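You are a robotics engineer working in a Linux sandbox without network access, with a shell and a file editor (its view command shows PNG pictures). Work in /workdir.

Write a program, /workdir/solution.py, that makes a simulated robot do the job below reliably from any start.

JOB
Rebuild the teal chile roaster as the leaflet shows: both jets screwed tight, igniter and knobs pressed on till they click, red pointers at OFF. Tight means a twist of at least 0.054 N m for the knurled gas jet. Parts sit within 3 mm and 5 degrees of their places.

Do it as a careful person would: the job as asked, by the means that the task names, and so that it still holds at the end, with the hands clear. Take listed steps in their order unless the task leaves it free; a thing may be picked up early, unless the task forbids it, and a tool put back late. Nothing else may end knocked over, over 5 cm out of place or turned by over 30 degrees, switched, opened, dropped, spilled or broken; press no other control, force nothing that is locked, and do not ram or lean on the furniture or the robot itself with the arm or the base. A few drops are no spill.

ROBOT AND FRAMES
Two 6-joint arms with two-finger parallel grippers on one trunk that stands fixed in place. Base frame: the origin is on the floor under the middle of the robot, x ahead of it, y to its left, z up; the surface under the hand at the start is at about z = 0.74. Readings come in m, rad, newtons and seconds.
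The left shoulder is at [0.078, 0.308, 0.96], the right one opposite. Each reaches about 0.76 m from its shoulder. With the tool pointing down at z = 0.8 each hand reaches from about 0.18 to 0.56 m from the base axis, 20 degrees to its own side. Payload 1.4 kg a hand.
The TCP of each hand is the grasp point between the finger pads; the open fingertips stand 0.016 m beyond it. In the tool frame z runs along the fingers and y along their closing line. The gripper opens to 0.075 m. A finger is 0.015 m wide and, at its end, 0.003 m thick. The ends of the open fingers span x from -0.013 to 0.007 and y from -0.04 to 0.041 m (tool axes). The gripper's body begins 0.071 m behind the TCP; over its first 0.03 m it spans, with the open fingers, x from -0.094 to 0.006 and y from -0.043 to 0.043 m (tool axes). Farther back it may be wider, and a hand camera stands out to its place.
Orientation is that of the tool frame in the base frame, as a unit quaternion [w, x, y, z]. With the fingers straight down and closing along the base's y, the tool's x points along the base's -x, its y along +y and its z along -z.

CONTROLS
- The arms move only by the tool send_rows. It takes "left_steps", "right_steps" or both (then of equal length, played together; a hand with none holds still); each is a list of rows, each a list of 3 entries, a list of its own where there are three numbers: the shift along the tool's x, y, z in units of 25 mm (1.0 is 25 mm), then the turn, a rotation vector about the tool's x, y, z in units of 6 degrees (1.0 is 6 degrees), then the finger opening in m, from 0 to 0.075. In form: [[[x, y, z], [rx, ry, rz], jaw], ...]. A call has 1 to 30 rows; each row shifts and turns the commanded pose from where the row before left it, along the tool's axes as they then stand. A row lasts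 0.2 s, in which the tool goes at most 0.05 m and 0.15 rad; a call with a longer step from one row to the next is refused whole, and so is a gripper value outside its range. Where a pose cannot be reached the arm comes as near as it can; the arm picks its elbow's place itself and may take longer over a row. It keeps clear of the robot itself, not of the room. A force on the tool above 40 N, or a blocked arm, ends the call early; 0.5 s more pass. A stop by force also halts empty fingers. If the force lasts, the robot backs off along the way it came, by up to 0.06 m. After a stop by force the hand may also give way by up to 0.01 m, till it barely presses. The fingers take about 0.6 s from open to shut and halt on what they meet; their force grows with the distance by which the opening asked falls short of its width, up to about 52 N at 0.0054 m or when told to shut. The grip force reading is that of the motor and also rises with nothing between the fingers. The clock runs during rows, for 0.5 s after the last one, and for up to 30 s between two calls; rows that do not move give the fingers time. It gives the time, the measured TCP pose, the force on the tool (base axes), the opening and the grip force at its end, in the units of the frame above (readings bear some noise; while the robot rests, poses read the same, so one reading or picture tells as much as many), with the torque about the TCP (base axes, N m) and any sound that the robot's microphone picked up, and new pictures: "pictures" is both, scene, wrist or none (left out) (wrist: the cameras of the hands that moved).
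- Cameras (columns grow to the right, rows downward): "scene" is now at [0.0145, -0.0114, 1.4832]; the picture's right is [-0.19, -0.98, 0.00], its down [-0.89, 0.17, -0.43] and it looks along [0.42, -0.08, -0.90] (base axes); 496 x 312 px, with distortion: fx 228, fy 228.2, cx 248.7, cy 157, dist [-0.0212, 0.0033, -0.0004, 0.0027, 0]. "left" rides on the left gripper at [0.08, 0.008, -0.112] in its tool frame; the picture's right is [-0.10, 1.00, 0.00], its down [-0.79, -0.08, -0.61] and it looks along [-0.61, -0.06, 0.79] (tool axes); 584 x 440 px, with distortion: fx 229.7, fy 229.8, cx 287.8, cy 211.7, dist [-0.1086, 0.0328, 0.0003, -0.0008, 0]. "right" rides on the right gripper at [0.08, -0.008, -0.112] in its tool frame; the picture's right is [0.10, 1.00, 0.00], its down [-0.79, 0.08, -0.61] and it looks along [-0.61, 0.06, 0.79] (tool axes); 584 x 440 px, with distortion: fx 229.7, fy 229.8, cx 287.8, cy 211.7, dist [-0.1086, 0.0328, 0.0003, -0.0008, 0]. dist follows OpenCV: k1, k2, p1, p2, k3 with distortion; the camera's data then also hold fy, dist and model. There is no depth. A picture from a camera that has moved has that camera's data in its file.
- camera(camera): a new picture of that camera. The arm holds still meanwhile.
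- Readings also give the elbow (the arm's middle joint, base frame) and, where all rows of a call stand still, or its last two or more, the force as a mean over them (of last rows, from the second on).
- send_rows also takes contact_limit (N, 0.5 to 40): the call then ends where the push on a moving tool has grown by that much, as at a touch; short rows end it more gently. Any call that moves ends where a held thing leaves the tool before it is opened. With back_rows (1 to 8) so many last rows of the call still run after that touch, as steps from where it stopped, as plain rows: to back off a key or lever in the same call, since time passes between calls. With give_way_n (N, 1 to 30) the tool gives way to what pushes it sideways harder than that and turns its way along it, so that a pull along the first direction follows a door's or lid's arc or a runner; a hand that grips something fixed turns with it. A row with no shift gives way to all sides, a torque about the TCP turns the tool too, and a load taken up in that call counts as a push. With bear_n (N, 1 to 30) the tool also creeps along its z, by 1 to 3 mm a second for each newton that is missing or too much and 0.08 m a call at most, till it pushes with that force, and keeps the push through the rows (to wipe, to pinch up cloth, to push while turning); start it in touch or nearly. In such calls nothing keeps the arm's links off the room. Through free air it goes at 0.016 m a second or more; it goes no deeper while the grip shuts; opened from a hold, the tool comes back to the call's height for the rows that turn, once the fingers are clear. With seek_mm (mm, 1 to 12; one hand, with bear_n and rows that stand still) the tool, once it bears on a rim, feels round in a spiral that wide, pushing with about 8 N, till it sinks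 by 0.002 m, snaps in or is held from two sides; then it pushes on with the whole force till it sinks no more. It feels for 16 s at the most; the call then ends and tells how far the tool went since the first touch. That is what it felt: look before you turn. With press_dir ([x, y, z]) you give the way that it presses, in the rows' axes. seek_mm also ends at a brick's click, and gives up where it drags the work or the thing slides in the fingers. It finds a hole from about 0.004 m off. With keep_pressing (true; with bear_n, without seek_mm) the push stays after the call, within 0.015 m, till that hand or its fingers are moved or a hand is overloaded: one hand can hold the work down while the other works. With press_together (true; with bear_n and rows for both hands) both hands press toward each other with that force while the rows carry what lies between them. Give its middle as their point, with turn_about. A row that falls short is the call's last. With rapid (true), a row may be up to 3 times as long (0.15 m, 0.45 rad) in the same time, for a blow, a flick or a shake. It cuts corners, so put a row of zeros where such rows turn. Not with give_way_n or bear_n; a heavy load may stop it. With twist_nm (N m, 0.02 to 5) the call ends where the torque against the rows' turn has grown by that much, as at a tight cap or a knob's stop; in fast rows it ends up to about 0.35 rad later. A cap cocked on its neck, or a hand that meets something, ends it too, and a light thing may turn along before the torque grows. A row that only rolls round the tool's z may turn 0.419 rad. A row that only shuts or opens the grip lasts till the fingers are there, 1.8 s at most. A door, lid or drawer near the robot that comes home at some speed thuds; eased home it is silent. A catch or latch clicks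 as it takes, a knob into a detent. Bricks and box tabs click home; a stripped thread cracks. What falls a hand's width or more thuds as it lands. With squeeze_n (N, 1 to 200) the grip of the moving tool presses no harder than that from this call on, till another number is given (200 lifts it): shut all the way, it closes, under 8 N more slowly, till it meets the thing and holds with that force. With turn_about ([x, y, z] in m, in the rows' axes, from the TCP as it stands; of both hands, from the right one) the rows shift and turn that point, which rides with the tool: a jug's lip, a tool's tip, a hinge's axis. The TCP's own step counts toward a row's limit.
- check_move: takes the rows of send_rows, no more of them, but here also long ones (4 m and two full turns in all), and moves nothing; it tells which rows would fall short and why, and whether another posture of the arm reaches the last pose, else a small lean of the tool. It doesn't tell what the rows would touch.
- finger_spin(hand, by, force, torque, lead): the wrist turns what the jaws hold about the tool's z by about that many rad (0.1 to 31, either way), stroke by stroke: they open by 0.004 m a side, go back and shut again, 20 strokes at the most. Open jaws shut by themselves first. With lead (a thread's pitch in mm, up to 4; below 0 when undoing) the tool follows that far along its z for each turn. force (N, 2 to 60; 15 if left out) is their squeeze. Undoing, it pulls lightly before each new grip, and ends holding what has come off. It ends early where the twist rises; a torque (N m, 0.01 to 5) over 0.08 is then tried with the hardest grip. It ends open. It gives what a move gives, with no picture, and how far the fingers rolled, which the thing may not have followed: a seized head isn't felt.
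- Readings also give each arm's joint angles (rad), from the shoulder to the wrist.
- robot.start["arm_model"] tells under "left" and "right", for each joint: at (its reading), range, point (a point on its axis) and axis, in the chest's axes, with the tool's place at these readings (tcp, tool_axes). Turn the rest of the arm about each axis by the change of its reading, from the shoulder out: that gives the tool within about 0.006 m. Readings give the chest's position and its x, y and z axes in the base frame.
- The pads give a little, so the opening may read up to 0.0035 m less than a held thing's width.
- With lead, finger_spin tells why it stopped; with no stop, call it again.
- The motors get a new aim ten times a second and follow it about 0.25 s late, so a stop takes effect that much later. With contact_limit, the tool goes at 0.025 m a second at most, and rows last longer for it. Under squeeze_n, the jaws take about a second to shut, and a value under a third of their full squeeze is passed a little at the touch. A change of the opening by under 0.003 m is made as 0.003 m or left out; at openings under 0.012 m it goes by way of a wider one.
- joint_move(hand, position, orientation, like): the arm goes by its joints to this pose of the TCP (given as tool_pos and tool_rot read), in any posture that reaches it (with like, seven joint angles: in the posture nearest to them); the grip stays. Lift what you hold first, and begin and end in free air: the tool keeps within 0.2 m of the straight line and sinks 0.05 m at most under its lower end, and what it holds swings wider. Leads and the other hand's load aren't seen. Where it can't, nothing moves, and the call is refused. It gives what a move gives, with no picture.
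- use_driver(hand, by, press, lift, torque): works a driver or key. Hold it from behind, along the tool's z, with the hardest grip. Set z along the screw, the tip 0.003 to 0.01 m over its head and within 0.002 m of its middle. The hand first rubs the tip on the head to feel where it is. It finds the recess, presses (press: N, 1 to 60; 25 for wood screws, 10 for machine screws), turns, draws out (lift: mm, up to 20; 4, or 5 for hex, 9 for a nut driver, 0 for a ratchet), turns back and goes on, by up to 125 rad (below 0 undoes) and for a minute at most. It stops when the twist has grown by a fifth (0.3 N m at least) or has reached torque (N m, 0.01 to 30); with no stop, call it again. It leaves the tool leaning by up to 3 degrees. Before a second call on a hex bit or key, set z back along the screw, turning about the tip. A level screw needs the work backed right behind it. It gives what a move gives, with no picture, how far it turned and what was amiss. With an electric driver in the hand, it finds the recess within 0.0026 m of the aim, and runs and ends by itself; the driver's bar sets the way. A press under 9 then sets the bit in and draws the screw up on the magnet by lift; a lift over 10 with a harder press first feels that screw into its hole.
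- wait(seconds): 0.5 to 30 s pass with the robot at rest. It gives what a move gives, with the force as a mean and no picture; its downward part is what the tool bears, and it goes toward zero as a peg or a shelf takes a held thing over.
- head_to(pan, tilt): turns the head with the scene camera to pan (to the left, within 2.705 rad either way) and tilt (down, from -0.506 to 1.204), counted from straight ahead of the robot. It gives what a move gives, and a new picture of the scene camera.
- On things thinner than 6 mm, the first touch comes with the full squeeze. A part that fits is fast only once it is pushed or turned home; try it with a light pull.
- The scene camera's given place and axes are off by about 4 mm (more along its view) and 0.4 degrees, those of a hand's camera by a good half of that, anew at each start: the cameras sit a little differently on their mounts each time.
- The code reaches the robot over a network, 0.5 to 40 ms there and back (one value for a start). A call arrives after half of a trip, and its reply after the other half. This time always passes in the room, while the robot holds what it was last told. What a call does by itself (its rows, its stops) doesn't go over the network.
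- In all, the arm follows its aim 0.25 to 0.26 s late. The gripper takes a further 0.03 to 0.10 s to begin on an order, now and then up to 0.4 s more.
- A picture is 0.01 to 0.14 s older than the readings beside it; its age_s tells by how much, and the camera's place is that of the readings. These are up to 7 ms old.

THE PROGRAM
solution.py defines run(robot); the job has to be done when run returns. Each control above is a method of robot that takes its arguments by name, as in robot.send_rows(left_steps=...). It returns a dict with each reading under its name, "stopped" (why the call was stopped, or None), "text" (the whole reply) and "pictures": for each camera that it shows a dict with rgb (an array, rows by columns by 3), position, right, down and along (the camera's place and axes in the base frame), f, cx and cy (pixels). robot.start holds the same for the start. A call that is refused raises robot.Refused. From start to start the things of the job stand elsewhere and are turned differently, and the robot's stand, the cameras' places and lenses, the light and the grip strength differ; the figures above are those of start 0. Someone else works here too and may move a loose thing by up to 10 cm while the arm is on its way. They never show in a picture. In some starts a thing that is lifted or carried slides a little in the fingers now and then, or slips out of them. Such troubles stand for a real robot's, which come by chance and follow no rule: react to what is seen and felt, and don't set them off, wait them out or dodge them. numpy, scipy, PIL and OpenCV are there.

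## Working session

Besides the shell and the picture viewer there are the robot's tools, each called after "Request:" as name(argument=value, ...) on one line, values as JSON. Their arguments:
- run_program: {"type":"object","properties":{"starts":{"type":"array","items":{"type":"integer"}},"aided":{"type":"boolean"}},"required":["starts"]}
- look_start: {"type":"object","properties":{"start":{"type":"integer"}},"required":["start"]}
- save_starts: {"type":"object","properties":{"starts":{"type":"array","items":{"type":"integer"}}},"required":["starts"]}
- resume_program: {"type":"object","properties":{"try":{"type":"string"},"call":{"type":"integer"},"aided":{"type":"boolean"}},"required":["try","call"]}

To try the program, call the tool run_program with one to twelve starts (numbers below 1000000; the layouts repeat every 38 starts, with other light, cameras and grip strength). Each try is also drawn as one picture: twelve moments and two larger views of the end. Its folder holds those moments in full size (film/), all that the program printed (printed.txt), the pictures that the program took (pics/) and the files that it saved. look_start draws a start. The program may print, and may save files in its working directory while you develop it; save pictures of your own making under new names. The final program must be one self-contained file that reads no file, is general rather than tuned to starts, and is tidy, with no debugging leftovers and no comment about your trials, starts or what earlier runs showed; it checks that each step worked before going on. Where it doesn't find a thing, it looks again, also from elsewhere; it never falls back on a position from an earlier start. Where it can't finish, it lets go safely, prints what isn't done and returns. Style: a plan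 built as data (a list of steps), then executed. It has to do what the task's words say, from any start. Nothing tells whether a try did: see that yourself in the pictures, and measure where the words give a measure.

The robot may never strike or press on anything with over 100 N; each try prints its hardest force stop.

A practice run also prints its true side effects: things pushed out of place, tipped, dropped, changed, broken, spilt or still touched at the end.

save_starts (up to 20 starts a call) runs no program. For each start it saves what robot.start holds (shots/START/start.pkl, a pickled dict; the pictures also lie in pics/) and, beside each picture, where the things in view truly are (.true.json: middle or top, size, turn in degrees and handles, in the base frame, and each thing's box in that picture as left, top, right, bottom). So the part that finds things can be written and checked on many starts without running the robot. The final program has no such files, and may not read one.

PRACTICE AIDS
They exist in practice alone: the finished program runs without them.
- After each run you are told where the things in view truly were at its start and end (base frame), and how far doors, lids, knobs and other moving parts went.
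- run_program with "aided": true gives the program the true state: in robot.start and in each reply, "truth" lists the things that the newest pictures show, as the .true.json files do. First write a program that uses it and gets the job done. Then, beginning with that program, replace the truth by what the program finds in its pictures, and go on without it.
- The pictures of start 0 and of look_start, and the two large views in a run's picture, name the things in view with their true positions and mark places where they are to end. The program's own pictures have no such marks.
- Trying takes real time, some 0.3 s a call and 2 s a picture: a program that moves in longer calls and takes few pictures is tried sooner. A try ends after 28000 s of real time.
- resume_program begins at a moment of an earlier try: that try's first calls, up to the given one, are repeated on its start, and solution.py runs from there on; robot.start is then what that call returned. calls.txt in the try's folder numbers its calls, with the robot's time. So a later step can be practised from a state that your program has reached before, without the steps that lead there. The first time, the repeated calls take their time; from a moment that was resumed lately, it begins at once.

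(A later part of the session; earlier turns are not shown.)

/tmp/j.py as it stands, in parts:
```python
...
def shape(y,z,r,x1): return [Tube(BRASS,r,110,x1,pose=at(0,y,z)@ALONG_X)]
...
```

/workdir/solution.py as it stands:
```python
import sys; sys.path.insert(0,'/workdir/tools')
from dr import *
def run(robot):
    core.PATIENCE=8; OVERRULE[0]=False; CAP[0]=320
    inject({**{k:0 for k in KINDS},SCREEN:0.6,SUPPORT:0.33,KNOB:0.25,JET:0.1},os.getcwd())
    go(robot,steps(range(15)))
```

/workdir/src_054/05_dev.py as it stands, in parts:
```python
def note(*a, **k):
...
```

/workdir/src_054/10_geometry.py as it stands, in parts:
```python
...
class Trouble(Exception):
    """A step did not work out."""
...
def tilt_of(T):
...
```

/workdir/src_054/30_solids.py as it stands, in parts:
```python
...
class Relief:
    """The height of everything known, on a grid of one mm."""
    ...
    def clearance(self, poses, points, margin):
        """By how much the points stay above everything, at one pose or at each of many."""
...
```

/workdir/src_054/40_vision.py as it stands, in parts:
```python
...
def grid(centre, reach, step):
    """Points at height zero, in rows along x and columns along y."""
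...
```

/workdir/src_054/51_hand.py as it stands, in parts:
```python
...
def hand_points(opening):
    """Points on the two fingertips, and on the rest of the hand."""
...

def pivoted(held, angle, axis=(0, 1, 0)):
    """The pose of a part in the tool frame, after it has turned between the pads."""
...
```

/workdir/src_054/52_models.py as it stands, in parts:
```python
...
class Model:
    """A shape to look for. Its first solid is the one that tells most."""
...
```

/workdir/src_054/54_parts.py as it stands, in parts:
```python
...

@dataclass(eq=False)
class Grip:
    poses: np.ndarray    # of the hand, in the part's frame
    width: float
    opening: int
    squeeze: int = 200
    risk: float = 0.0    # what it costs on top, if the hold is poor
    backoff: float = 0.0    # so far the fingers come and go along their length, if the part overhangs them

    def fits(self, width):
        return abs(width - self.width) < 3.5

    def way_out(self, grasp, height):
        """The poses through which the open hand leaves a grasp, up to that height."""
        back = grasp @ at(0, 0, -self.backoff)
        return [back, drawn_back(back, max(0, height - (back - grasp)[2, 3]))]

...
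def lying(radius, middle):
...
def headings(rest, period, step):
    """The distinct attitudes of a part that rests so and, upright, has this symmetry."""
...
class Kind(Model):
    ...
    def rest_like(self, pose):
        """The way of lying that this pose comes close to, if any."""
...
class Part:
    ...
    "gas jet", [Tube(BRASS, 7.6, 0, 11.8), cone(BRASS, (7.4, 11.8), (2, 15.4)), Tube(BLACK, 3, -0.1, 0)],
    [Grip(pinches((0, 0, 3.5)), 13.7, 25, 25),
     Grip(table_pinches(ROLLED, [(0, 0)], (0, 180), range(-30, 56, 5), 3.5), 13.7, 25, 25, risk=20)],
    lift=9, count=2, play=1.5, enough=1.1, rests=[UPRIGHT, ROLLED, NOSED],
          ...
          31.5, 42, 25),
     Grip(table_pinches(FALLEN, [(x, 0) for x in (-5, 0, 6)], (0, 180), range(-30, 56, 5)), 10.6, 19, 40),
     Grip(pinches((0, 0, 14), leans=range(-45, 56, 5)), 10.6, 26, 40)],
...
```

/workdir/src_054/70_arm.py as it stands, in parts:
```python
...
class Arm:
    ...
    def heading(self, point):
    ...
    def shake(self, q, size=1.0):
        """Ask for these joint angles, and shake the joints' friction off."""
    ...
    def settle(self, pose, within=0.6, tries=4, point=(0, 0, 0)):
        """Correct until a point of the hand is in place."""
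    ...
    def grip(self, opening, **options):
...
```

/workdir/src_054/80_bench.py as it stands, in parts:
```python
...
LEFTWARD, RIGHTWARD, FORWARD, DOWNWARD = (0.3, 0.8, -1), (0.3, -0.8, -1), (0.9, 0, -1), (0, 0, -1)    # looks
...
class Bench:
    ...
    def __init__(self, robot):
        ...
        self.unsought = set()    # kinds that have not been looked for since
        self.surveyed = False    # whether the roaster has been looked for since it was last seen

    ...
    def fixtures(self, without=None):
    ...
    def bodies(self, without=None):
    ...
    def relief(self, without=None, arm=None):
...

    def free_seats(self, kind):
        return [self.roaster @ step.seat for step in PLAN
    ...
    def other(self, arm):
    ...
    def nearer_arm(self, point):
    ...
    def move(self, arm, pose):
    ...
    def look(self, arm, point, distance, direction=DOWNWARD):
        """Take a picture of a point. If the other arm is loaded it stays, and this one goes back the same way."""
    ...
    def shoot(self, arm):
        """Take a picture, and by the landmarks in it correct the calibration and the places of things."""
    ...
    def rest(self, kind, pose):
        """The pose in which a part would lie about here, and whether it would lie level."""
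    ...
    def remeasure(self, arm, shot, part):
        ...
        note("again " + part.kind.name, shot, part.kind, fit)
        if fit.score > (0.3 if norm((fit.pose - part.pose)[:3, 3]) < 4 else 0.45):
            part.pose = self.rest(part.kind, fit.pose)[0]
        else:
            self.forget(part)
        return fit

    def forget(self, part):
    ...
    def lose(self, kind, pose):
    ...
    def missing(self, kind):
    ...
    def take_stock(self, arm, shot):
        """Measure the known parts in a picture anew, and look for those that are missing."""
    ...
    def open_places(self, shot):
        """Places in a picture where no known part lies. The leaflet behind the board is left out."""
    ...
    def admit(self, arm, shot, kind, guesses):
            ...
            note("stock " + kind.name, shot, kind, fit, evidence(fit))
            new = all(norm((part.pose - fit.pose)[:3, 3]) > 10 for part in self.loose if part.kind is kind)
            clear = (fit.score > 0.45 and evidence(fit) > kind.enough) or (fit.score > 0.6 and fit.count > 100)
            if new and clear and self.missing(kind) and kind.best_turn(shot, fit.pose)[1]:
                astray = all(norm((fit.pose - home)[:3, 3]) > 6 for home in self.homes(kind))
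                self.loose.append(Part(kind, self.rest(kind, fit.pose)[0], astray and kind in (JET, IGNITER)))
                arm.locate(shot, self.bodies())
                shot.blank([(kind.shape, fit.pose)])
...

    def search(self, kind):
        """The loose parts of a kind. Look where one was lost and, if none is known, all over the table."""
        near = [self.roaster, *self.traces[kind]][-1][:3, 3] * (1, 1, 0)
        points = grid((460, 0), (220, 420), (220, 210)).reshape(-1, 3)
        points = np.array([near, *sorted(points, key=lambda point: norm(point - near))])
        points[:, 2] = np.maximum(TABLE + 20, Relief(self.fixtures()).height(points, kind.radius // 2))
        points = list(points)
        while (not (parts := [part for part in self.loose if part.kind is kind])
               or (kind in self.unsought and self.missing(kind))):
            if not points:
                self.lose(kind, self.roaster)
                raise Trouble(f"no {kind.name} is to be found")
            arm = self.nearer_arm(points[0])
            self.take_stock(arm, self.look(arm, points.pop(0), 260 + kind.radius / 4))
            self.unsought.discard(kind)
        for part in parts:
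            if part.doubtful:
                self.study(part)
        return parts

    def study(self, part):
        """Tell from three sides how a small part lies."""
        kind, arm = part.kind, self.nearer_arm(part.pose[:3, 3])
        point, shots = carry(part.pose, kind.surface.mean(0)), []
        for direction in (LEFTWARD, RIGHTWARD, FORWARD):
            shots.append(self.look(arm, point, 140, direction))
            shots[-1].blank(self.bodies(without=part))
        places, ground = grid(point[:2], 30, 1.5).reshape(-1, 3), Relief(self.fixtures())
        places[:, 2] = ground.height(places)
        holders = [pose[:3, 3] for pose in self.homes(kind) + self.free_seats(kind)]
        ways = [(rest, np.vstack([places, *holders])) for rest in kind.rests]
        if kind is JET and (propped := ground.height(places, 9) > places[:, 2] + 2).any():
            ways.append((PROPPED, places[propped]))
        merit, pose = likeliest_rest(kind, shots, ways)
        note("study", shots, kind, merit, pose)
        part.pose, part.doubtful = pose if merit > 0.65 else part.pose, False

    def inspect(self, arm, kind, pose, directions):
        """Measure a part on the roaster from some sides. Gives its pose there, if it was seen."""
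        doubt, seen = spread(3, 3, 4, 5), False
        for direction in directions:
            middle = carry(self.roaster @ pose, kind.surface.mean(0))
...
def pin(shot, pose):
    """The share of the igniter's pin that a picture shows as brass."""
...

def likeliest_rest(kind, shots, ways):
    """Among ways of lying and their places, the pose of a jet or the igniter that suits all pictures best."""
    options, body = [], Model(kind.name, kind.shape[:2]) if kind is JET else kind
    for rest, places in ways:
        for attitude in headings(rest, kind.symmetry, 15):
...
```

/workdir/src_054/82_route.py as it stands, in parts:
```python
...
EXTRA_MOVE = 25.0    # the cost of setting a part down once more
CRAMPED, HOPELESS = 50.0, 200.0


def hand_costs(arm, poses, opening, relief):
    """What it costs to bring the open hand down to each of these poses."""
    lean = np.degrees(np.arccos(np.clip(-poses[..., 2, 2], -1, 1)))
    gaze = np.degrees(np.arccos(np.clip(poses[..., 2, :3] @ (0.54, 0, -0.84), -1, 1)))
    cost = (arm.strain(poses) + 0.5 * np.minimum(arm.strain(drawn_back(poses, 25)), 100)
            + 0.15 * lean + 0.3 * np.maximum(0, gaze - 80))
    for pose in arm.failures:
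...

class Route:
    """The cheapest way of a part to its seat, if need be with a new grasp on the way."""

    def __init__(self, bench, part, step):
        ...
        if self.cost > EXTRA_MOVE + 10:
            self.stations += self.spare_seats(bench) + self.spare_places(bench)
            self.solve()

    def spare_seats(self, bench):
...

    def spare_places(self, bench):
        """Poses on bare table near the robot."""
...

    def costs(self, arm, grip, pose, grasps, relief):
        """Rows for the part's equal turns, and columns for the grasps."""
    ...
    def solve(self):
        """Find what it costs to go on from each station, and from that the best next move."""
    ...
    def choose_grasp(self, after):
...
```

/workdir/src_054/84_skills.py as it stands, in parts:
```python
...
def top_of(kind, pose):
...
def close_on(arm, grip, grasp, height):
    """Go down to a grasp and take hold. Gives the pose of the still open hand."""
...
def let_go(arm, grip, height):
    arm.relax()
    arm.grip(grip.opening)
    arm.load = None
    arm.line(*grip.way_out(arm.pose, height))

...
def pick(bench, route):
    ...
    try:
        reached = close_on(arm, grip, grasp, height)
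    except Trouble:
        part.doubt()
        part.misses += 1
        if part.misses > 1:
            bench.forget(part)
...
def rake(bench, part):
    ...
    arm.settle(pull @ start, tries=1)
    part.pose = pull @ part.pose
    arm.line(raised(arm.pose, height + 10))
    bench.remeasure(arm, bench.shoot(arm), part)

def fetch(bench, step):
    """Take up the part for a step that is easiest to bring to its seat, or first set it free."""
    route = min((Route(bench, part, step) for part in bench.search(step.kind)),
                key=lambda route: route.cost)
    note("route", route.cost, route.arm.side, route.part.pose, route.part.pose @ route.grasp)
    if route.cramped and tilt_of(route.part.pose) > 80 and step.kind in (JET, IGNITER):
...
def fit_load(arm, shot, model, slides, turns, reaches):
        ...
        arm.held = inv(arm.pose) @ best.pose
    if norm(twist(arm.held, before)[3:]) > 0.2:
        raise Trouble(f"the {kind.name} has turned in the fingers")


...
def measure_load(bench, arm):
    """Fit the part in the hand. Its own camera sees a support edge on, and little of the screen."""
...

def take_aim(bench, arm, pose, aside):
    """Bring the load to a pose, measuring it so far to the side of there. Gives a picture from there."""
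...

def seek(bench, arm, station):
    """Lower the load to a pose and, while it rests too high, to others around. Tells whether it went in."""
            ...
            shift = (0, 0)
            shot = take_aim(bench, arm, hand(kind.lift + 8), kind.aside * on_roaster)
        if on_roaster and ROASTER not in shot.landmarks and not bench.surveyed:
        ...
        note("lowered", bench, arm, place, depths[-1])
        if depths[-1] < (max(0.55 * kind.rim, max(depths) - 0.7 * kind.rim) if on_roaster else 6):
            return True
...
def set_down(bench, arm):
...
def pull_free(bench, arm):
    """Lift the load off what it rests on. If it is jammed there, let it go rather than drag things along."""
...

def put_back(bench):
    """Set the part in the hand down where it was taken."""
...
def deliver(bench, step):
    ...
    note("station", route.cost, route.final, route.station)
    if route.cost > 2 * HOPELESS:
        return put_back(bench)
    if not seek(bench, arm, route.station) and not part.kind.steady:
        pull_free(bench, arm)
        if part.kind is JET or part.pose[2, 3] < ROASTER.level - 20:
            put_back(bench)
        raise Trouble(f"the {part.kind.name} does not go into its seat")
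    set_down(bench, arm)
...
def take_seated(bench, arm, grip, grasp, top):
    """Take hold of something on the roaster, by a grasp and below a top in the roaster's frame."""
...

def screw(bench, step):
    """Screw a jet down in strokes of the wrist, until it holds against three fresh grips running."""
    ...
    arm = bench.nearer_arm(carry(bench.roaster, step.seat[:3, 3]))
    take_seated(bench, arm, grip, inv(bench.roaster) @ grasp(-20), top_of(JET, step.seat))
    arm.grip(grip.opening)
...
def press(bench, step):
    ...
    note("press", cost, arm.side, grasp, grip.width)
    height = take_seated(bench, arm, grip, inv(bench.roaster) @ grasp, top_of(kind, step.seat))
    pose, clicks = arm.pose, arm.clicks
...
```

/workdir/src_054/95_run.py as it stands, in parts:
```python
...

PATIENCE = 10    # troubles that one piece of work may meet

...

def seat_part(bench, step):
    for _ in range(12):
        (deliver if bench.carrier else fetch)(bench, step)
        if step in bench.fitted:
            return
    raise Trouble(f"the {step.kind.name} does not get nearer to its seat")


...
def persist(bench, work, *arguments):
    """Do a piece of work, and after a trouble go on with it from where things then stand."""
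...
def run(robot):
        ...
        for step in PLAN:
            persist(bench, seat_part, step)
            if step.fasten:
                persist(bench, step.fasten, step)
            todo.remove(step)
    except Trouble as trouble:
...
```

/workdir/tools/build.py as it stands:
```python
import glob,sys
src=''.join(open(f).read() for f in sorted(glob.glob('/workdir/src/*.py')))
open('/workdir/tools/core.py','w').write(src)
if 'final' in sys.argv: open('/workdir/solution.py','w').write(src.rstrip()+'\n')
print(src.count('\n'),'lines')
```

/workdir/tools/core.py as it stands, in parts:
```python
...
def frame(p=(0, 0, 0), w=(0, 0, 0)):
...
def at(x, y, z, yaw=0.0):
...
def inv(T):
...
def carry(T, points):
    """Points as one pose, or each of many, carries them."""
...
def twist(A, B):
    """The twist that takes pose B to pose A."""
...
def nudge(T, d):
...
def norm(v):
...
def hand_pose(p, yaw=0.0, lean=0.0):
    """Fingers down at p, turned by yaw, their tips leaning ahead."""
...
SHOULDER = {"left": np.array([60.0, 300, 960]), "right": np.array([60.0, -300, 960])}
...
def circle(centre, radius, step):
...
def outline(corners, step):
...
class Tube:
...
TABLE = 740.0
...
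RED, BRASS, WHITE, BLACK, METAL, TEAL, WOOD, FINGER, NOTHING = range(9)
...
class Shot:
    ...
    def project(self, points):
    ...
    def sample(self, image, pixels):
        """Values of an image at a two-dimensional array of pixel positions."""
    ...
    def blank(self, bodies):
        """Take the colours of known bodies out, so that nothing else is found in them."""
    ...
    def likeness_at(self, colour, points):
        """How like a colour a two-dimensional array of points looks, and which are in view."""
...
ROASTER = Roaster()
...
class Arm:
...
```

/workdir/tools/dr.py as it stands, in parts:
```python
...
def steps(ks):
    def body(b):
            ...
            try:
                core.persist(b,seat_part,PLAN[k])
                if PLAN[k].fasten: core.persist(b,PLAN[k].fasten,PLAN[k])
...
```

```bash
cd /workdir/tools; cat ed.py; cat > /tmp/e1.py <<'E'
from ed import sub
# ---- slabs
sub('''class Landmark(Model):''','''class Slab:
    """The flat body of a part, by whose outline it is found however it lies. Its thickness runs along z."""

    def __init__(self, colour, rim, spots, thickness, place):
        self.colour, self.rim, self.spots, self.thickness, self.place = colour, rim, spots, thickness, place

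    @classmethod
    def of(cls, tube):
        return cls(tube.colour, circle((0, 0, 0), tube.outer, 4), circle((0, 0, 0), 0.75 * tube.outer, 20)[:, :3],
                   tube.z1 - tube.z0, at(0, 0, (tube.z0 + tube.z1) / 2))

    def coloured(self, shots, points):
        """How well each row of points has the slab's colour."""
        return np.mean([like + 0.6 * (1 - seen) for like, seen in
                        (shot.likeness_at(self.colour, points) for shot in shots)], (0, 2))

    def outlined(self, shot, poses, blur):
        """How much of the slab's outline a picture shows, for each of many poses."""
        slopes = np.dstack(np.gradient(3 * shot.bands[..., self.colour])[::-1])
        beside = cv2.dilate(shot.likeness[self.colour], np.ones((5, 5))) * shot.unhidden
        slopes = cv2.GaussianBlur(slopes * (beside / np.maximum(norm(slopes), 0.15))[..., None], (0, 0), blur)
        slopes /= np.maximum(norm(slopes), 1.2 / blur)[..., None]
        # Where a side is in view, the outline is the far edge of it.
        eye = carry(inv(poses), shot.eye[None])
        face, side = np.sign(eye[..., 2]), np.sign(np.cross(eye - self.rim[:, :3], self.rim[:, 3:])[..., 2])
        points = self.rim[:, :3] - (face * side)[..., None] * (0, 0, self.thickness / 2)
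        pixels = shot.project(carry(poses, points))
        along = shot.project(carry(poses, points + self.rim[:, 3:])) - pixels
        slopes, along = shot.sample(slopes, pixels), along / norm(along).max(1)[:, None, None]
        across = face * (slopes[..., 0] * along[..., 1] - slopes[..., 1] * along[..., 0])
        return np.maximum(0, across - 0.7 * abs((slopes * along).sum(-1))).mean(1)

    def merits(self, shots, poses, blur=1.5):
        """How well each of many poses of the part suits these pictures."""
        poses = poses @ self.place
        return (np.mean([self.outlined(shot, poses, blur) for shot in shots], 0)
                + 0.3 * self.coloured(shots, carry(poses, self.spots)))

    def guesses(self, shots, point):
        """Poses of the part at any slant around a point. Random ones are sifted and varied, round by round."""
        rng, spots = np.random.default_rng(0), carry(self.place, self.spots)
        places = point + rng.uniform(-1, 1, (60000, 3)) * (65, 65, 45)
        places = places[np.argsort(rng.normal(self.coloured(shots, places[:, None]), 0.03))[-1500:]]
        poses = moved(np.eye(4), spots[2], rng.choice(places, 150000) - spots[2], rng.normal(0, 9, (150000, 3)))
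        poses = poses[np.argsort(self.coloured(shots, carry(poses, spots)))[-15000:]]
        for size in np.geomspace(1, 0.15, 10):
            marks = carry(poses, spots[::3] if len(spots) < 8 else np.array([(0, 0, -20), (0, 0, 35)]))
            best = poses[best_apart(marks.reshape(len(poses), -1), self.merits(shots, poses, 1 + 3 * size),
                                    12, int(20 + 280 * size ** 2))]
            steps = rng.normal(0, size, (30 * len(best), 6))
            poses = np.vstack([best, moved(best.repeat(30, 0), spots.mean(0), 3 * steps[:, :3], 0.15 * steps[:, 3:])])
        return best[:8]


class Landmark(Model):''')
sub('''def raised(T, height):''','''def moved(poses, point, shifts, turns):
    """Many poses, each shifted and turned about a point that it carries."""
    motions, pivots = np.tile(np.eye(4), (len(turns), 1, 1)), (poses @ np.r_[point, 1])[..., :3]
    motions[:, :3, :3] = Rotation.from_rotvec(turns).as_matrix()
    motions[:, :3, 3] = pivots + shifts - (motions[:, :3, :3] @ pivots[..., None])[..., 0]
    return motions @ poses


def raised(T, height):''')
sub('''    moved = twist(pose @ grasp, planned)
    if part not in bench.loose or norm(moved[:3]) > 12 or norm(moved[3:]) > 0.25:
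''','''    change = twist(pose @ grasp, planned)
    if part not in bench.loose or norm(change[:3]) > 12 or norm(change[3:]) > 0.25:
        part.doubt()
''')
sub('''        moved = twist(fit.pose, arm.pose @ before)
        return fit.score * min(1, fit.count / 35) - norm(moved[:3]) / 500 - norm(moved[3:]) / 12
''','''        change = twist(fit.pose, arm.pose @ before)
        return fit.score * min(1, fit.count / 35) - norm(change[:3]) / 500 - norm(change[3:]) / 12
''')
sub('''def spread(shift, height, tilt, turn):''','''def fit_views(shots, model, guess, spread):
    """The pose near a guess that suits several pictures together, and the fit to each of them."""
    fits = [fit_edges(shot, model, guess, spread, (6, 4, 2, 2)) for shot in shots]
    pull = sum((fit.information + inv(spread)) @ twist(fit.pose, guess) for fit in fits)
    return nudge(guess, inv(sum(fit.information for fit in fits) + inv(spread)) @ pull), fits


def spread(shift, height, tilt, turn):''')
# ---- kinds
sub('''    spare_turns: tuple = ()     # turns at which a seat can hold it between two grasps
''','''    spare_turns: tuple = ()     # turns at which a seat can hold it between two grasps
    slab: Slab = None           # its flat body, if it may come to lie in any way
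''')
sub('''        self.doubtful = self.kind in (JET, IGNITER)
''','''        self.doubtful = self.kind in (JET, IGNITER) or self.kind.slab is not None
''')
sub('''def plate(corners):''','''def all_round(*points):
    """Grasps that close along y at these points of a part, from any side."""
    return np.array([frame(point) @ hand_pose((0, 0, 0), yaw, lean) @ inv(PADS)
                     for point in points for yaw in (0, 180) for lean in range(0, 360, 10)])


def plate(corners):''')
sub('''FLAT = [at(0, 38 * sign''','''OVERTURNED = frame((0, 0, 12.6), (0, np.pi, 0))
FLAT = [at(0, 38 * sign''')
sub('''SMALL_RING = Kind(
    "small flame ring", [Tube(BRASS, 19.1, 0.4, 15.1, 12.3)],
    [Grip(pinches((0, 0, 4)), 35.8, 46)], lift=12, weight=0.8, rim=6, steady=True)
SMALL_COVER = Kind(
    "small flame cover", [Tube(BLACK, 22, 8, 12.6), Tube(BLACK, 9.5, 0, 8)],
    [Grip(pinches((0, 0, 3)), 42.6, 56)], lift=11, weight=0.8, rim=6, steady=True, aside=85)
''','''HOOP, DISC = Tube(BRASS, 19.1, 0.4, 15.1, 12.3), Tube(BLACK, 22, 8, 12.6)
SMALL_RING = Kind(
    "small flame ring", [HOOP],
    [Grip(pinches((0, 0, 4)), 35.8, 46), Grip(all_round((0, 0, 7.7)), 35.8, 46, risk=30)],
    lift=12, weight=0.8, rim=6, steady=True, slab=Slab.of(HOOP))
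SMALL_COVER = Kind(
    "small flame cover", [DISC, Tube(BLACK, 9.5, 0, 8)],
    [Grip(pinches((0, 0, 3)), 42.6, 56),
     Grip(np.vstack([all_round((0, 0, 10)), table_pinches(OVERTURNED, [(0, 0)], (0, 180), range(-30, 61, 5))]),
          42.6, 56, risk=30)],
    lift=11, weight=0.8, rim=6, steady=True, aside=85, slab=Slab.of(DISC))
PROFILE = [(-11.5, 0), (11.5, 0), (11.5, 48), (20.5, 58), (50, 64), (50, 69.5), (-4, 69.5), (-4, 77), (-11.5, 77)]
''')
sub('''          23, 36, risk=20, backoff=18)],
    lift=20, count=4, weight=0.6, symmetry=360, play=1.8, rim=16, rests=FLAT,
''','''          23, 36, risk=20, backoff=18),
     Grip(all_round((0, 0, 10), (0, 0, 34), (3, 0, 58)), 7.6, 24, risk=30)],
    lift=20, count=4, weight=0.6, symmetry=360, play=1.8, rim=16, rests=FLAT,
    slab=Slab(BLACK, outline(np.pad(PROFILE, ((0, 0), (0, 1))), 6),
              np.array([(0, 6, 0), (0, 24, 0), (0, 42, 0), (-3, 62, 0), (12, 62, 0), (25, 64, 0), (40, 66, 0)]),
              7.3, frame(w=(np.pi / 2, 0, 0))),
''')
E
PYTHONPATH=$PYTHONPATH:/workdir/tools python /tmp/e1.py && python build.py; cat > t_find.py <<'E'
from nv import *
import core
def likeliest(kind,shots,point):
    out=[]
    for pose in kind.slab.guesses(shots,point):
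        for _ in range(2): pose, fits = fit_views(shots, kind, pose, spread(2.5, 2.5, 4, 4))
        s=np.mean([f.score for f in fits]); c=kind.slab.merits(shots,pose[None])[0]
        out.append((s+c,s,c,pose))
    return max(out,key=lambda o:o[0]), ' '.join('%.2f/%.2f'%o[1:3] for o in out[:4])
if __name__=='__main__':
  cases=pickle.load(open('aslant.pkl','rb')); items=[]
  for c in cases:
    if len(c['notes'])<2: continue
    kind=model_of(c['kind']); N=sorted(c['notes'],key=lambda n:norm(n['cam'][:3,3]-c['p']))[:3]
    shots=[reshot(n) for n in N]; t=time.time()
    for s in shots: s.blank([b for b in s.bodies if b[0] is not LARGE_COVER.shape and not isinstance(shape_name(b[0]),int)])
    (m,s,cv,pose),all_=likeliest(kind,shots,c['p']+(12,-15,5))
    print(c['run'],c['p'],c['tilt'],len(N),'-> s%.2f c%.2f'%(s,cv),(carry(pose,middle(kind))-c['p']).round(),'tilt %.0f'%np.degrees(np.arccos(pose[2,2])),all_,'%.1fs'%(time.time()-t),flush=True)
E
python t_find.py
```

```text
import glob
def sub(a,b,count=1):
    hits=[(f,open(f).read()) for f in sorted(glob.glob('/workdir/src/*.py'))]
    hits=[(f,s) for f,s in hits if a in s]
    n=sum(s.count(a) for f,s in hits)
    assert n==count,(n,a)
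    for f,s in hits: open(f,'w').write(s.replace(a,b))
2480 lines
053_start1 [489.  56. 757.] 136 3 -> s0.69 c0.46 [ 8.  1. -8.] tilt 115 0.67/0.47 0.67/0.47 0.62/0.45 0.69/0.46 3.7s
053_start1 [315.  82. 810.] 23 3 -> s0.43 c0.55 [ -2. -36.   0.] tilt 149 0.42/0.56 0.43/0.55 0.33/0.52 0.33/0.51 3.6s
053_start24 [ 447. -281.  771.] 78 2 -> s0.97 c0.74 [ 51. -26.  -9.] tilt 92 0.97/0.74 0.95/0.74 0.93/0.73 0.75/0.70 2.6s
053_start24 [ 497. -303.  766.] 90 2 -> s0.93 c0.75 [ 1. -4. -2.] tilt 94 0.94/0.74 0.94/0.73 0.93/0.75 0.87/0.74 2.7s
053_start24 [ 453. -273.  766.] 90 3 -> s0.43 c0.47 [-3. -4. -9.] tilt 86 0.43/0.47 0.39/0.44 0.39/0.46 0.36/0.45 3.9s
053_start24 [ 414. -324.  766.] 90 2 -> s0.42 c0.47 [38. 47. -5.] tilt 82 0.42/0.47 0.39/0.49 0.38/0.45 0.38/0.44 2.7s
053_start33 [365.  75. 818.] 90 3 -> s0.87 c0.48 [-5.  2. -0.] tilt 89 0.85/0.47 0.86/0.47 0.87/0.45 0.87/0.48 3.5s
053_start9 [336. -18. 837.] 81 2 -> s0.92 c0.60 [-3. -0. -1.] tilt 78 0.59/0.65 0.92/0.60 0.87/0.61 0.74/0.65 2.7s
054_start13 [406. -71. 821.] 90 3 -> s0.76 c0.63 [ 42.  30. -17.] tilt 88 0.76/0.63 0.55/0.60 0.74/0.62 0.47/0.59 3.9s
054_start13 [449. -41. 804.] 90 3 -> s0.82 c0.68 [-0. -0. -3.] tilt 89 0.82/0.68 0.80/0.68 0.70/0.67 0.69/0.67 3.8s
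054_start13 [389. -83. 817.] 74 3 -> s0.89 c0.64 [ 10. -12. -27.] tilt 73 0.82/0.64 0.66/0.64 0.89/0.64 0.79/0.64 3.8s
054_start17 [ 455. -129.  764.] 76 3 -> s0.79 c0.60 [ 3. -1. -6.] tilt 78 0.78/0.60 0.66/0.57 0.79/0.60 0.79/0.58 4.3s
054_start2 [191. 138. 768.] 90 3 -> s0.45 c0.39 [ 80. -75.  33.] tilt 72 0.28/0.39 0.45/0.39 0.28/0.32 0.43/0.40 4.0s
054_start2 [287.  30. 835.] 65 3 -> s0.44 c0.49 [ 28. -43.  28.] tilt 108 0.16/0.51 0.00/0.50 0.38/0.49 0.36/0.49 4.0s
054_start2 [257.  47. 814.] 106 3 -> s0.63 c0.46 [ 63. -60.  30.] tilt 132 0.26/0.50 0.44/0.49 0.25/0.49 0.29/0.44 4.0s
054_start2 [275.  35. 830.] 70 3 -> s0.49 c0.52 [106.  19. -28.] tilt 152 0.43/0.52 0.28/0.52 0.49/0.52 0.36/0.49 3.8s
054_start2 [246.  38. 812.] 104 3 -> s0.59 c0.44 [27. -4. 17.] tilt 71 0.43/0.47 0.51/0.50 0.48/0.50 0.48/0.49 3.9s
054_start20 [351. -36. 804.] 90 3 -> s0.93 c0.73 [-4. -6. -2.] tilt 88 0.88/0.73 0.93/0.73 0.79/0.69 0.79/0.69 4.5s
054_start28 [ 375. -106.  804.] 90 3 -> s0.80 c0.67 [-2.  1.  1.] tilt 89 0.80/0.67 0.60/0.63 0.65/0.64 0.60/0.64 3.9s
```

```bash
cd /workdir/tools; cat > /tmp/e1.py <<'E'
from ed import sub
sub('''        places = point + rng.uniform(-1, 1, (60000, 3)) * (65, 65, 45)
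''','''        places = point + rng.uniform((-65, -65, -25), (65, 65, 50), (60000, 3))
''')
sub('''            marks = carry(poses, spots[::3] if len(spots) < 8 else np.array([(0, 0, -20), (0, 0, 35)]))
            best = poses[best_apart(marks.reshape(len(poses), -1), self.merits(shots, poses, 1 + 3 * size),
                                    12, int(20 + 280 * size ** 2))]
''','''            marks, merits = carry(poses, self.marks).reshape(len(poses), -1), self.merits(shots, poses, 1 + 3 * size)
            best = poses[best_apart(marks, merits, 12, int(20 + 280 * size ** 2))]
''')
sub('''class Slab:
    """The flat body of a part, by whose outline it is found however it lies. Its thickness runs along z."""

    def __init__(self, colour, rim, spots, thickness, place):
        self.colour, self.rim, self.spots, self.thickness, self.place = colour, rim, spots, thickness, place

    @classmethod
    def of(cls, tube):
        return cls(tube.colour, circle((0, 0, 0), tube.outer, 4), circle((0, 0, 0), 0.75 * tube.outer, 20)[:, :3],
                   tube.z1 - tube.z0, at(0, 0, (tube.z0 + tube.z1) / 2))
''','''@dataclass(eq=False)
class Slab:
    """The flat body of a part, by whose outline it is found however it lies."""

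    colour: int
    place: np.ndarray    # of its middle plane, in the part's frame
    thickness: float
    rim: np.ndarray      # its edges in that plane
    spots: np.ndarray    # points inside them
    marks: np.ndarray    # points in the part's frame that tell its poses apart

    @classmethod
    def of(cls, tube):
        return cls(tube.colour, at(0, 0, (tube.z0 + tube.z1) / 2), tube.z1 - tube.z0, circle((0, 0, 0), tube.outer, 4),
                   circle((0, 0, 0), 0.75 * tube.outer, 20)[:, :3], np.array([(0, 0, -20), (0, 0, 35)]))
''')
sub('''    slab=Slab(BLACK, outline(np.pad(PROFILE, ((0, 0), (0, 1))), 6),
              np.array([(0, 6, 0), (0, 24, 0), (0, 42, 0), (-3, 62, 0), (12, 62, 0), (25, 64, 0), (40, 66, 0)]),
              7.3, frame(w=(np.pi / 2, 0, 0))),
''','''    slab=Slab(BLACK, frame(w=(np.pi / 2, 0, 0)), 7.3, outline(np.pad(PROFILE, ((0, 0), (0, 1))), 6),
              np.array([(0, 6, 0), (0, 24, 0), (0, 42, 0), (-3, 62, 0), (16, 63, 0), (38, 66, 0)]),
              np.array([(0, 0, 6), (-3, 0, 62), (38, 0, 66)])),
''')
# ---- bench
sub('''        self.surveyed = False    # whether''','''        self.cleared = []        # places where the search in hand has found no part after all
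        self.surveyed = False    # whether''')
sub('''        if fit.score > (0.3 if norm((fit.pose - part.pose)[:3, 3]) < 4 else 0.45):
            part.pose = self.rest(part.kind, fit.pose)[0]
        else:
            self.forget(part)
''','''        if fit.score > (0.3 if norm((fit.pose - part.pose)[:3, 3]) < 4 else 0.45):
            part.pose = self.rest(part.kind, fit.pose)[0]
        elif fit.count:
            self.forget(part)
''')
sub('''            new = all(norm((part.pose - fit.pose)[:3, 3]) > 10 for part in self.loose if part.kind is kind)
''','''            new = all(norm((pose - fit.pose)[:3, 3]) > 10
                      for pose in [part.pose for part in self.lying(kind)] + self.cleared)
''')
sub('''                astray = all(norm((fit.pose - home)[:3, 3]) > 6 for home in self.homes(kind))
                self.loose.append(Part(kind, self.rest(kind, fit.pose)[0], astray and kind in (JET, IGNITER)))
''','''                self.loose.append(part := Part(kind, self.rest(kind, fit.pose)[0]))
                homes = self.homes(kind)
                if self.traces[kind] or (homes and all(norm((fit.pose - home)[:3, 3]) > 6 for home in homes)):
                    part.doubt()
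''')
sub('''    def free_seats(self, kind):''','''    def lying(self, kind):
        return [part for part in self.loose if part.kind is kind]

    def free_seats(self, kind):''')
s=open('/workdir/src/80_bench.py').read()
a=s.index('    def search(self, kind):'); b=s.index('    def inspect(self')
s=s[:a]+'''    def search(self, kind):
        """The loose parts of a kind. Look where one was lost and, if none is known, all over the table."""
        self.study_doubtful(kind)
        near = [self.roaster, *self.traces[kind]][-1][:3, 3] * (1, 1, 0)
        points = grid((460, 0), (220, 420), (220, 210)).reshape(-1, 3)
        points = np.array([near, *sorted(points, key=lambda point: norm(point - near))])
        points[:, 2] = np.maximum(TABLE + 20, Relief(self.fixtures()).height(points, kind.radius // 2))
        self.cleared = []
        for point in points:
            if self.lying(kind) and not (kind in self.unsought and self.missing(kind)):
                break
            arm = self.nearer_arm(point)
            self.take_stock(arm, shot := self.look(arm, point, 260 + kind.radius / 4))
            self.unsought.discard(kind)
            self.study_doubtful(kind)
            if kind.slab and self.traces[kind] and self.missing(kind):
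                self.suspect(shot, kind, near)
                self.study_doubtful(kind)
        self.cleared = []
        self.unsought.discard(kind)
        if not self.lying(kind):
            self.lose(kind, self.roaster)
            raise Trouble(f"no {kind.name} is to be found")
        return self.lying(kind)

    def suspect(self, shot, kind, near):
        """Suppose a part that lies aslant at the nearest patch of its colour that nothing else explains."""
        places = self.open_places(shot)
        patches = cv2.blur(shot.likeness[kind.slab.colour] * shot.unhidden, (7, 7))
        places = places[shot.sample(patches, shot.project(places + (0, 0, 12))[:, None])[:, 0] > 0.6]
        for pose in self.cleared:
            places = places[norm(places - pose[:3, 3]) > 60]
        if len(places):
            self.loose.append(Part(kind, frame(places[norm(places - near).argmin()]) @ kind.rests[0], doubtful=True))

    def study_doubtful(self, kind):
        for part in self.lying(kind):
            if part.doubtful:
                self.study(part)

    def study(self, part):
        """Tell from three sides how a part lies, or that it is not there."""
        kind, arm = part.kind, self.nearer_arm(part.pose[:3, 3])
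        point, shots = carry(part.pose, kind.surface.mean(0)), []
        for direction in (LEFTWARD, RIGHTWARD, FORWARD):
            shots.append(self.look(arm, point, 128 + 2 * kind.radius, direction))
            shots[-1].blank([body for body in self.bodies(without=part) if body[0] is not LARGE_COVER.shape])
        if kind.slab:
            merit, pose = likeliest_slant(kind, shots, part.pose, self.relief(without=part))
            pose = self.rest(kind, pose)[0]
        else:
            holders = [pose[:3, 3] for pose in self.homes(kind) + self.free_seats(kind)]
            merit, pose = likeliest_rest(kind, shots, point, holders, Relief(self.fixtures()))
        note("study", shots, kind, merit, pose)
        if merit > (1.1 if kind.slab else 0.65):
            part.pose, part.doubtful = pose, False
        else:
            self.cleared.append(part.pose)
            self.forget(part)

'''+s[b:]
a=s.index('def likeliest_rest('); b=s.index('    for rest, places in ways:')
s=s[:a]+'''def likeliest_slant(kind, shots, guess, ground):
    """The merit and the pose of a flat part that suits all pictures best, at any slant around a guess."""
    options = []
    for pose in (guess, *kind.slab.guesses(shots, carry(guess, kind.surface.mean(0)))):
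        for _ in range(2):
            pose, fits = fit_views(shots, kind, pose, spread(2.5, 2.5, 4, 4))
        if kind is SMALL_RING and pose[2, 2] < 0:
            pose = pose @ frame((0, 0, HOOP.z0 + HOOP.z1), (np.pi, 0, 0))
        gap = 0 if kind is SUPPORT else min(7, abs(ground.clearance(pose, kind.surface, 0)))
        options.append((np.mean([fit.score for fit in fits]) + kind.slab.merits(shots, pose[None])[0] - 0.03 * gap,
                        pose))
    return max(options, key=lambda option: option[0])


def likeliest_rest(kind, shots, point, holders, ground):
    """The merit and the pose of a jet or the igniter that suits all pictures best, near a point or in a holder."""
    places = grid(point[:2], 30, 1.5).reshape(-1, 3)
    places[:, 2] = ground.height(places)
    ways = [(rest, np.vstack([places, *holders])) for rest in kind.rests]
    if kind is JET and (propped := ground.height(places, 9) > places[:, 2] + 2).any():
        ways.append((PROPPED, places[propped]))
    options, body = [], Model(kind.name, kind.shape[:2]) if kind is JET else kind
'''+s[b:]
open('/workdir/src/80_bench.py','w').write(s)
sub('''    def inspect(self, arm, kind, pose, directions):
        """Measure a part on the roaster from some sides. Gives its pose there, if it was seen."""
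        doubt, seen = spread(3, 3, 4, 5), False
''','''    def inspect(self, arm, kind, pose, directions, doubt=spread(3, 3, 4, 5)):
        """Measure a part at the roaster from some sides. Gives its pose there, if it was seen."""
        seen = False
''')
# ---- route
sub('''CRAMPED, HOPELESS = 50.0, 200.0
''','''CRAMPED, AWKWARD, HOPELESS = 50.0, 130.0, 200.0
TIPPING_ATTITUDES = np.array([hand_pose((0, 0, 0), yaw, lean) @ at(0, 0, 0, roll) for yaw in range(-90, 91, 30)
                              for lean in range(0, 73, 9) for roll in range(-180, 180, 30)])
''')
sub('''class Route:
''','''def bare_places(relief, radius):
    """Some places near the robot where the table has room for a part."""
    places = grid((380, 0), (160, 420), 20).reshape(-1, 3) + (0, 0, TABLE)
    places = places[(relief.height(places, radius + 25) == TABLE) & (places[:, 0] > 180 + radius)]
    crowding = sum(relief.height(places, radius + more) > TABLE for more in (50, 80))
    merit = -abs(places[:, 0] - 300) - abs(abs(places[:, 1]) - 200) / 2 - 60 * crowding
    return places[best_apart(places, merit, 120, 5)]


def plan_tipping(arm, kind, grip, held, relief):
    """The cost and the hand's pose for letting a part go at bare table, so that it tips into a way of resting."""
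    places = sorted(bare_places(relief, kind.radius), key=lambda place: norm(place - SHOULDER[arm.side]))[:2]
    hands = np.reshape([at(*place, arm.heading(place)) @ TIPPING_ATTITUDES for place in places], (-1, 4, 4))
    slant = np.degrees(np.arccos(np.max([(hands @ held)[:, 2, :3] @ rest[2, :3] for rest in kind.rests], 0) * 0.999))
    hands, slant = hands[slant < 68], slant[slant < 68]
    part, hand = (carry(hands, points)[..., 2].min(1)
                  for points in (carry(held, kind.surface), np.vstack(hand_points(grip.opening))[::3]))
    fall = np.maximum(0, part - hand + 4)
    hands[:, 2, 3] += TABLE + fall - part
    return min(zip(hand_costs(arm, hands, grip.opening, relief) + 0.5 * slant + fall, hands),
               key=lambda option: option[0], default=(np.inf, None))


class Route:
''')
s=open('/workdir/src/82_route.py').read()
a=s.index('    def spare_places(self'); b=s.index('    def costs(self')
s=s[:a]+'''    def spare_places(self):
        if (rest := self.kind.rest_like(self.part.pose)) is None:
            return []
        return [frame(place) @ attitude for place in bare_places(self.relief, self.kind.radius)
                for attitude in headings(ROLLED if rest is NOSED else rest, self.kind.symmetry, 30)]

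    def tipping_costs(self, arm, grip):
        """For each grasp, what it costs to go on by letting the part tip over on the table."""
        within_reach = self.costs(arm, grip, self.part.pose, grip.poses, self.relief).min(0) < AWKWARD
        return np.array([plan_tipping(arm, self.kind, grip, inv(grasp), self.relief)[0] if reached else np.inf
                         for grasp, reached in zip(grip.poses, within_reach)])

'''+s[b:]
open('/workdir/src/82_route.py','w').write(s)
sub('''            self.stations += self.spare_seats(bench) + self.spare_places(bench)
            self.solve()
''','''            self.stations += self.spare_seats(bench) + self.spare_places()
            self.solve()
        if self.cost > HOPELESS and self.kind.slab and not bench.carrier:
            self.choose_grasp([self.tipping_costs(arm, grip) for arm, grip in self.ways])
''')
# ---- skills
sub('''        reached = close_on(arm, grip, grasp, height)
    except Trouble:
''','''        reached = close_on(arm, grip, grasp, height)
        if part.kind is JET and arm.width > 14.7 and not part.misses:
            raise Trouble("the fingers hold the jet from end to end")
    except Trouble:
''')
sub('''    part.pose = pull @ part.pose
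''','''    part.pose = pull @ part.pose
    part.doubt()
''')
sub('''    """Take up the part for a step that is easiest to bring to its seat, or first set it free."""
    route = min((Route(bench, part, step) for part in bench.search(step.kind)),
                key=lambda route: route.cost)
''','''    """Take up a part for a step, or first set it free: one that lies in the way, or else the easiest."""
    def rank(route):
        pose = route.part.pose
        in_the_way = pose[2, 3] > ROASTER.level - 10 or (step.kind is SUPPORT and tilt_of(pose) > 15)
        return route.cost > HOPELESS, not in_the_way, route.cost

    route = min((Route(bench, part, step) for part in bench.search(step.kind)), key=rank)
''')
sub('''    arm.grip(grip.opening)
    arm.load = None
''','''    arm.grip(grip.opening + grip.spare)
    arm.load = None
''')
sub('''    backoff: float = 0.0    # so far''','''    spare: int = 0       # so much wider the fingers open to let go
    backoff: float = 0.0    # so far''')
sub('''range(-30, 56, 5)), 10.6, 19, 40),''','''range(-30, 56, 5)), 10.6, 19, 40, spare=6),''')
sub('''    [Grip(pinches((0, 0, 3.5)), 13.7, 25, 25),
''','''    [Grip(pinches((0, 0, 3.5)), 13.7, 25, 25), Grip(pinches((0, 0, 7.5)), 13.7, 25, 25, risk=15),
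''')
s=open('/workdir/src/84_skills.py').read()
a=s.index('def take_aim('); b=s.index('def seek(')
s=s[:a]+'''def watch_igniter(bench, arm):
    """Measure the igniter in one hand against the roaster, from two sides with the other. Tells whether it did."""
    before, sides = arm.held, ((0.7, 0.4 * arm.sign, -0.65), (-0.3, 0.7 * arm.sign, -0.6))
    with suppress(Unseen):
        pose = bench.inspect(bench.other(arm), IGNITER, inv(bench.roaster) @ arm.pose @ before, sides,
                             spread(3, 3, 7, 5))
        if pose is not None:
            arm.held = inv(arm.pose) @ bench.roaster @ pose
    note("watched", twist(arm.pose @ arm.held, arm.pose @ before))
    if norm(twist(arm.held, before)[3:]) > 0.2:
        raise Trouble("the igniter has turned in the fingers")
    return arm.held is not before


def take_aim(bench, arm, pose, on_roaster):
    """Bring the load to a pose and measure it there, or a little to the side. Gives a picture from there."""
    aside = arm.load.kind.aside * on_roaster
    spot = min((pose @ at(0, y, 0) for y in (aside, -aside)), key=arm.strain)
    bench.move(arm, spot)
    arm.settle(spot, tries=1)
    shot = measure_load(bench, arm)
    if aside:
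        arm.settle(pose, tries=1)
        shot = bench.shoot(arm)
    if on_roaster and arm.load.kind is IGNITER and gaze_of(pose) > 65 and watch_igniter(bench, arm):
        shot.landmarks.append(ROASTER)
    return shot


def lower(arm, pose):
    """Shake the load down while it sinks, and lean on it a little. Gives the height where it stays."""
    def height():
        return (arm.pose @ arm.held - pose @ arm.held)[2, 3]

    # A long pin that jams is freed by a push that gives way to all sides.
    for push, low, steered in [(0, 2, True), (2.5, 0, True)] + [(2.5, 1.5, False)] * (arm.load.kind.rim > 6):
        before = np.inf
        while low < height() < before - 1.5:
            before = height()
            arm.shake(arm.aim(raised(pose, max(0, before - 5)) if steered else arm.pose, (0, 0, -push)), 0.6)
        arm.weight = 0.0
    return height()


def went_in(kind, depths):
    """Whether the last of the heights at which a part has come to rest is that of its seat."""
    *earlier, depth = depths
    if kind not in (JET, IGNITER):
        return depth < max(0.55 * kind.rim, max(depths) - 0.7 * kind.rim)
    return 0.7 < (np.median(earlier) - depth) / kind.rim < 1.2 if len(earlier) > 1 else depth < 2.8


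'''+s[b:]
open('/workdir/src/84_skills.py','w').write(s)
sub("shot = take_aim(bench, arm, hand(kind.lift + 8), kind.aside * on_roaster)","shot = take_aim(bench, arm, hand(kind.lift + 8), on_roaster)")
sub("        if depths[-1] < (max(0.55 * kind.rim, max(depths) - 0.7 * kind.rim) if on_roaster else 6):","        if went_in(kind, depths) if on_roaster else depths[-1] < 6:")
sub('''    gaze = np.degrees(np.arccos(np.clip(poses[..., 2, :3] @ (0.54, 0, -0.84), -1, 1)))
''','')
sub("0.3 * np.maximum(0, gaze - 80))","0.3 * np.maximum(0, gaze_of(poses) - 80))")
sub('''def pivoted(held''','''def gaze_of(T):
    """How far from straight down a hand's camera looks at its fingertips, for one pose or many."""
    return np.degrees(np.arccos(np.clip(T[..., 2, :3] @ (0.54, 0, -0.84), -1, 1)))


def pivoted(held''')
sub('''def put_back(bench):''','''def tip_over(bench, arm):
    """Let a flat part go on bare table, to take it anew once it lies there. Tells whether there is a way to."""
    cost, pose = plan_tipping(arm, arm.load.kind, arm.hold, arm.held, bench.relief(arm=arm))
    note("tipping", cost, pose)
    if cost < HOPELESS:
        bench.move(arm, raised(pose, 30))
        arm.settle(raised(pose, 30 if arm.load.doubtful else 8), tries=1)
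        lower(arm, pose)
        bench.forget(set_down(bench, arm))
    return cost < HOPELESS


def put_back(bench):''')
sub('''    if route.cost > 2 * HOPELESS:
        return put_back(bench)
    if not seek(bench, arm, route.station) and not part.kind.steady:
        pull_free(bench, arm)
        if part.kind is JET or part.pose[2, 3] < ROASTER.level - 20:
            put_back(bench)
''','''    if part.kind.slab and (part.doubtful or route.cost > AWKWARD) and tip_over(bench, arm):
        return None
    if route.cost > 2 * HOPELESS:
        return put_back(bench)
    if not seek(bench, arm, route.station) and not part.kind.steady:
        pull_free(bench, arm)
        if part.kind is SUPPORT:
            tip_over(bench, arm)
        elif part.kind is JET or part.pose[2, 3] < ROASTER.level - 20:
            put_back(bench)
''')
sub('''    if norm(twist(arm.held, before)[3:]) > 0.2:
        raise Trouble(f"the {kind.name} has turned in the fingers")
''','''    if kind is IGNITER and pin(shot, arm.pose @ arm.held @ END_FOR_END) > 0.25 + 3 * pin(shot, arm.pose @ arm.held):
        arm.held = before @ END_FOR_END
    unknown = kind is SUPPORT and best.score < 0.33 and best.count > 20
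    newly_unknown, arm.load.doubtful = unknown and not arm.load.doubtful, unknown
    if newly_unknown or norm(twist(arm.held, before)[3:]) > 0.2:
        raise Trouble(f"the {kind.name} has turned in the fingers")
''')
sub('''OVERTURNED = frame((0, 0, 12.6), (0, np.pi, 0))
''','''OVERTURNED, END_FOR_END = (frame((0, 0, height), (0, np.pi, 0)) for height in (12.6, 39))
''')
sub('''def screw(bench, step):''','''def take_fitted(bench, arm, grip, grasp, step):
    """Take hold of a step's part on its seat. If the fingers find nothing there, it counts as lost."""
    try:
        return take_seated(bench, arm, grip, inv(bench.roaster) @ grasp, top_of(step.kind, step.seat))
    except Trouble:
        if arm.width < 4:
            bench.fitted.remove(step)
            bench.lose(step.kind, bench.roaster @ step.seat)
        raise


def screw(bench, step):''')
sub("    take_seated(bench, arm, grip, inv(bench.roaster) @ grasp(-20), top_of(JET, step.seat))","    take_fitted(bench, arm, grip, grasp(-20), step)")
sub("    height = take_seated(bench, arm, grip, inv(bench.roaster) @ grasp, top_of(kind, step.seat))","    height = take_fitted(bench, arm, grip, grasp, step)")
sub('''def seat_part(bench, step):
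    for _ in range(12):
        (deliver if bench.carrier else fetch)(bench, step)
        if step in bench.fitted:
            return
    raise Trouble(f"the {step.kind.name} does not get nearer to its seat")
''','''def do_step(bench, step):
    """Move a part until it sits on its seat, and fasten it there."""
    for _ in range(12):
        if step in bench.fitted:
            return step.fasten and step.fasten(bench, step)
        (deliver if bench.carrier else fetch)(bench, step)
    raise Trouble(f"the {step.kind.name} does not get nearer to its seat")
''')
sub('''            persist(bench, seat_part, step)
            if step.fasten:
                persist(bench, step.fasten, step)
''','''            persist(bench, do_step, step)
''')
sub("PATIENCE = 10 ","PATIENCE = 14 ")
E
PYTHONPATH=$PYTHONPATH:/workdir/tools python /tmp/e1.py && python build.py
sed -i 's/core.persist(b,seat_part,PLAN\[k\])/core.persist(b,do_step,PLAN[k])/; /if PLAN\[k\].fasten: core.persist/d' dr.py
cat > t_q.py <<'E'
from nv import *
out=[]
for f in sorted(glob.glob('/workdir/runs/04[69]_start*/notes.pkl')+glob.glob('/workdir/runs/05[234]_start*/notes.pkl')):
    for n in pickle.load(open(f,'rb')):
        if n['tag']!='load igniter': continue
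        s=reshot(n); a,b=pin(s,n['pose']),pin(s,n['pose']@END_FOR_END)
        out.append((b-3*a,a,b,f.split('/')[-2],n['n']))
print(len(out)); print(*['%.2f %.2f %.2f %s #%d'%o for o in sorted(out)[::-1][:14]],sep='\n'); print(np.histogram([o[1] for o in out],np.arange(0,1.1,.1))[0])
E
python t_q.py
```

```text
2627 lines
93
0.40 0.00 0.40 049_start32 #425
0.37 0.00 0.37 049_start32 #449
0.37 0.00 0.37 052_start27 #460
0.36 0.00 0.36 052_start27 #450
0.06 0.00 0.06 052_start27 #429
0.00 0.00 0.00 054_start7 #450
0.00 0.00 0.00 054_start4 #405
0.00 0.00 0.00 054_start28 #391
0.00 0.00 0.00 054_start26 #490
0.00 0.00 0.00 054_start2 #463
0.00 0.00 0.00 054_start2 #417
0.00 0.00 0.00 054_start17 #402
0.00 0.00 0.00 054_start17 #392
0.00 0.00 0.00 054_start15 #396
[43  7  7  9  1  6  5  3  8  4]
```

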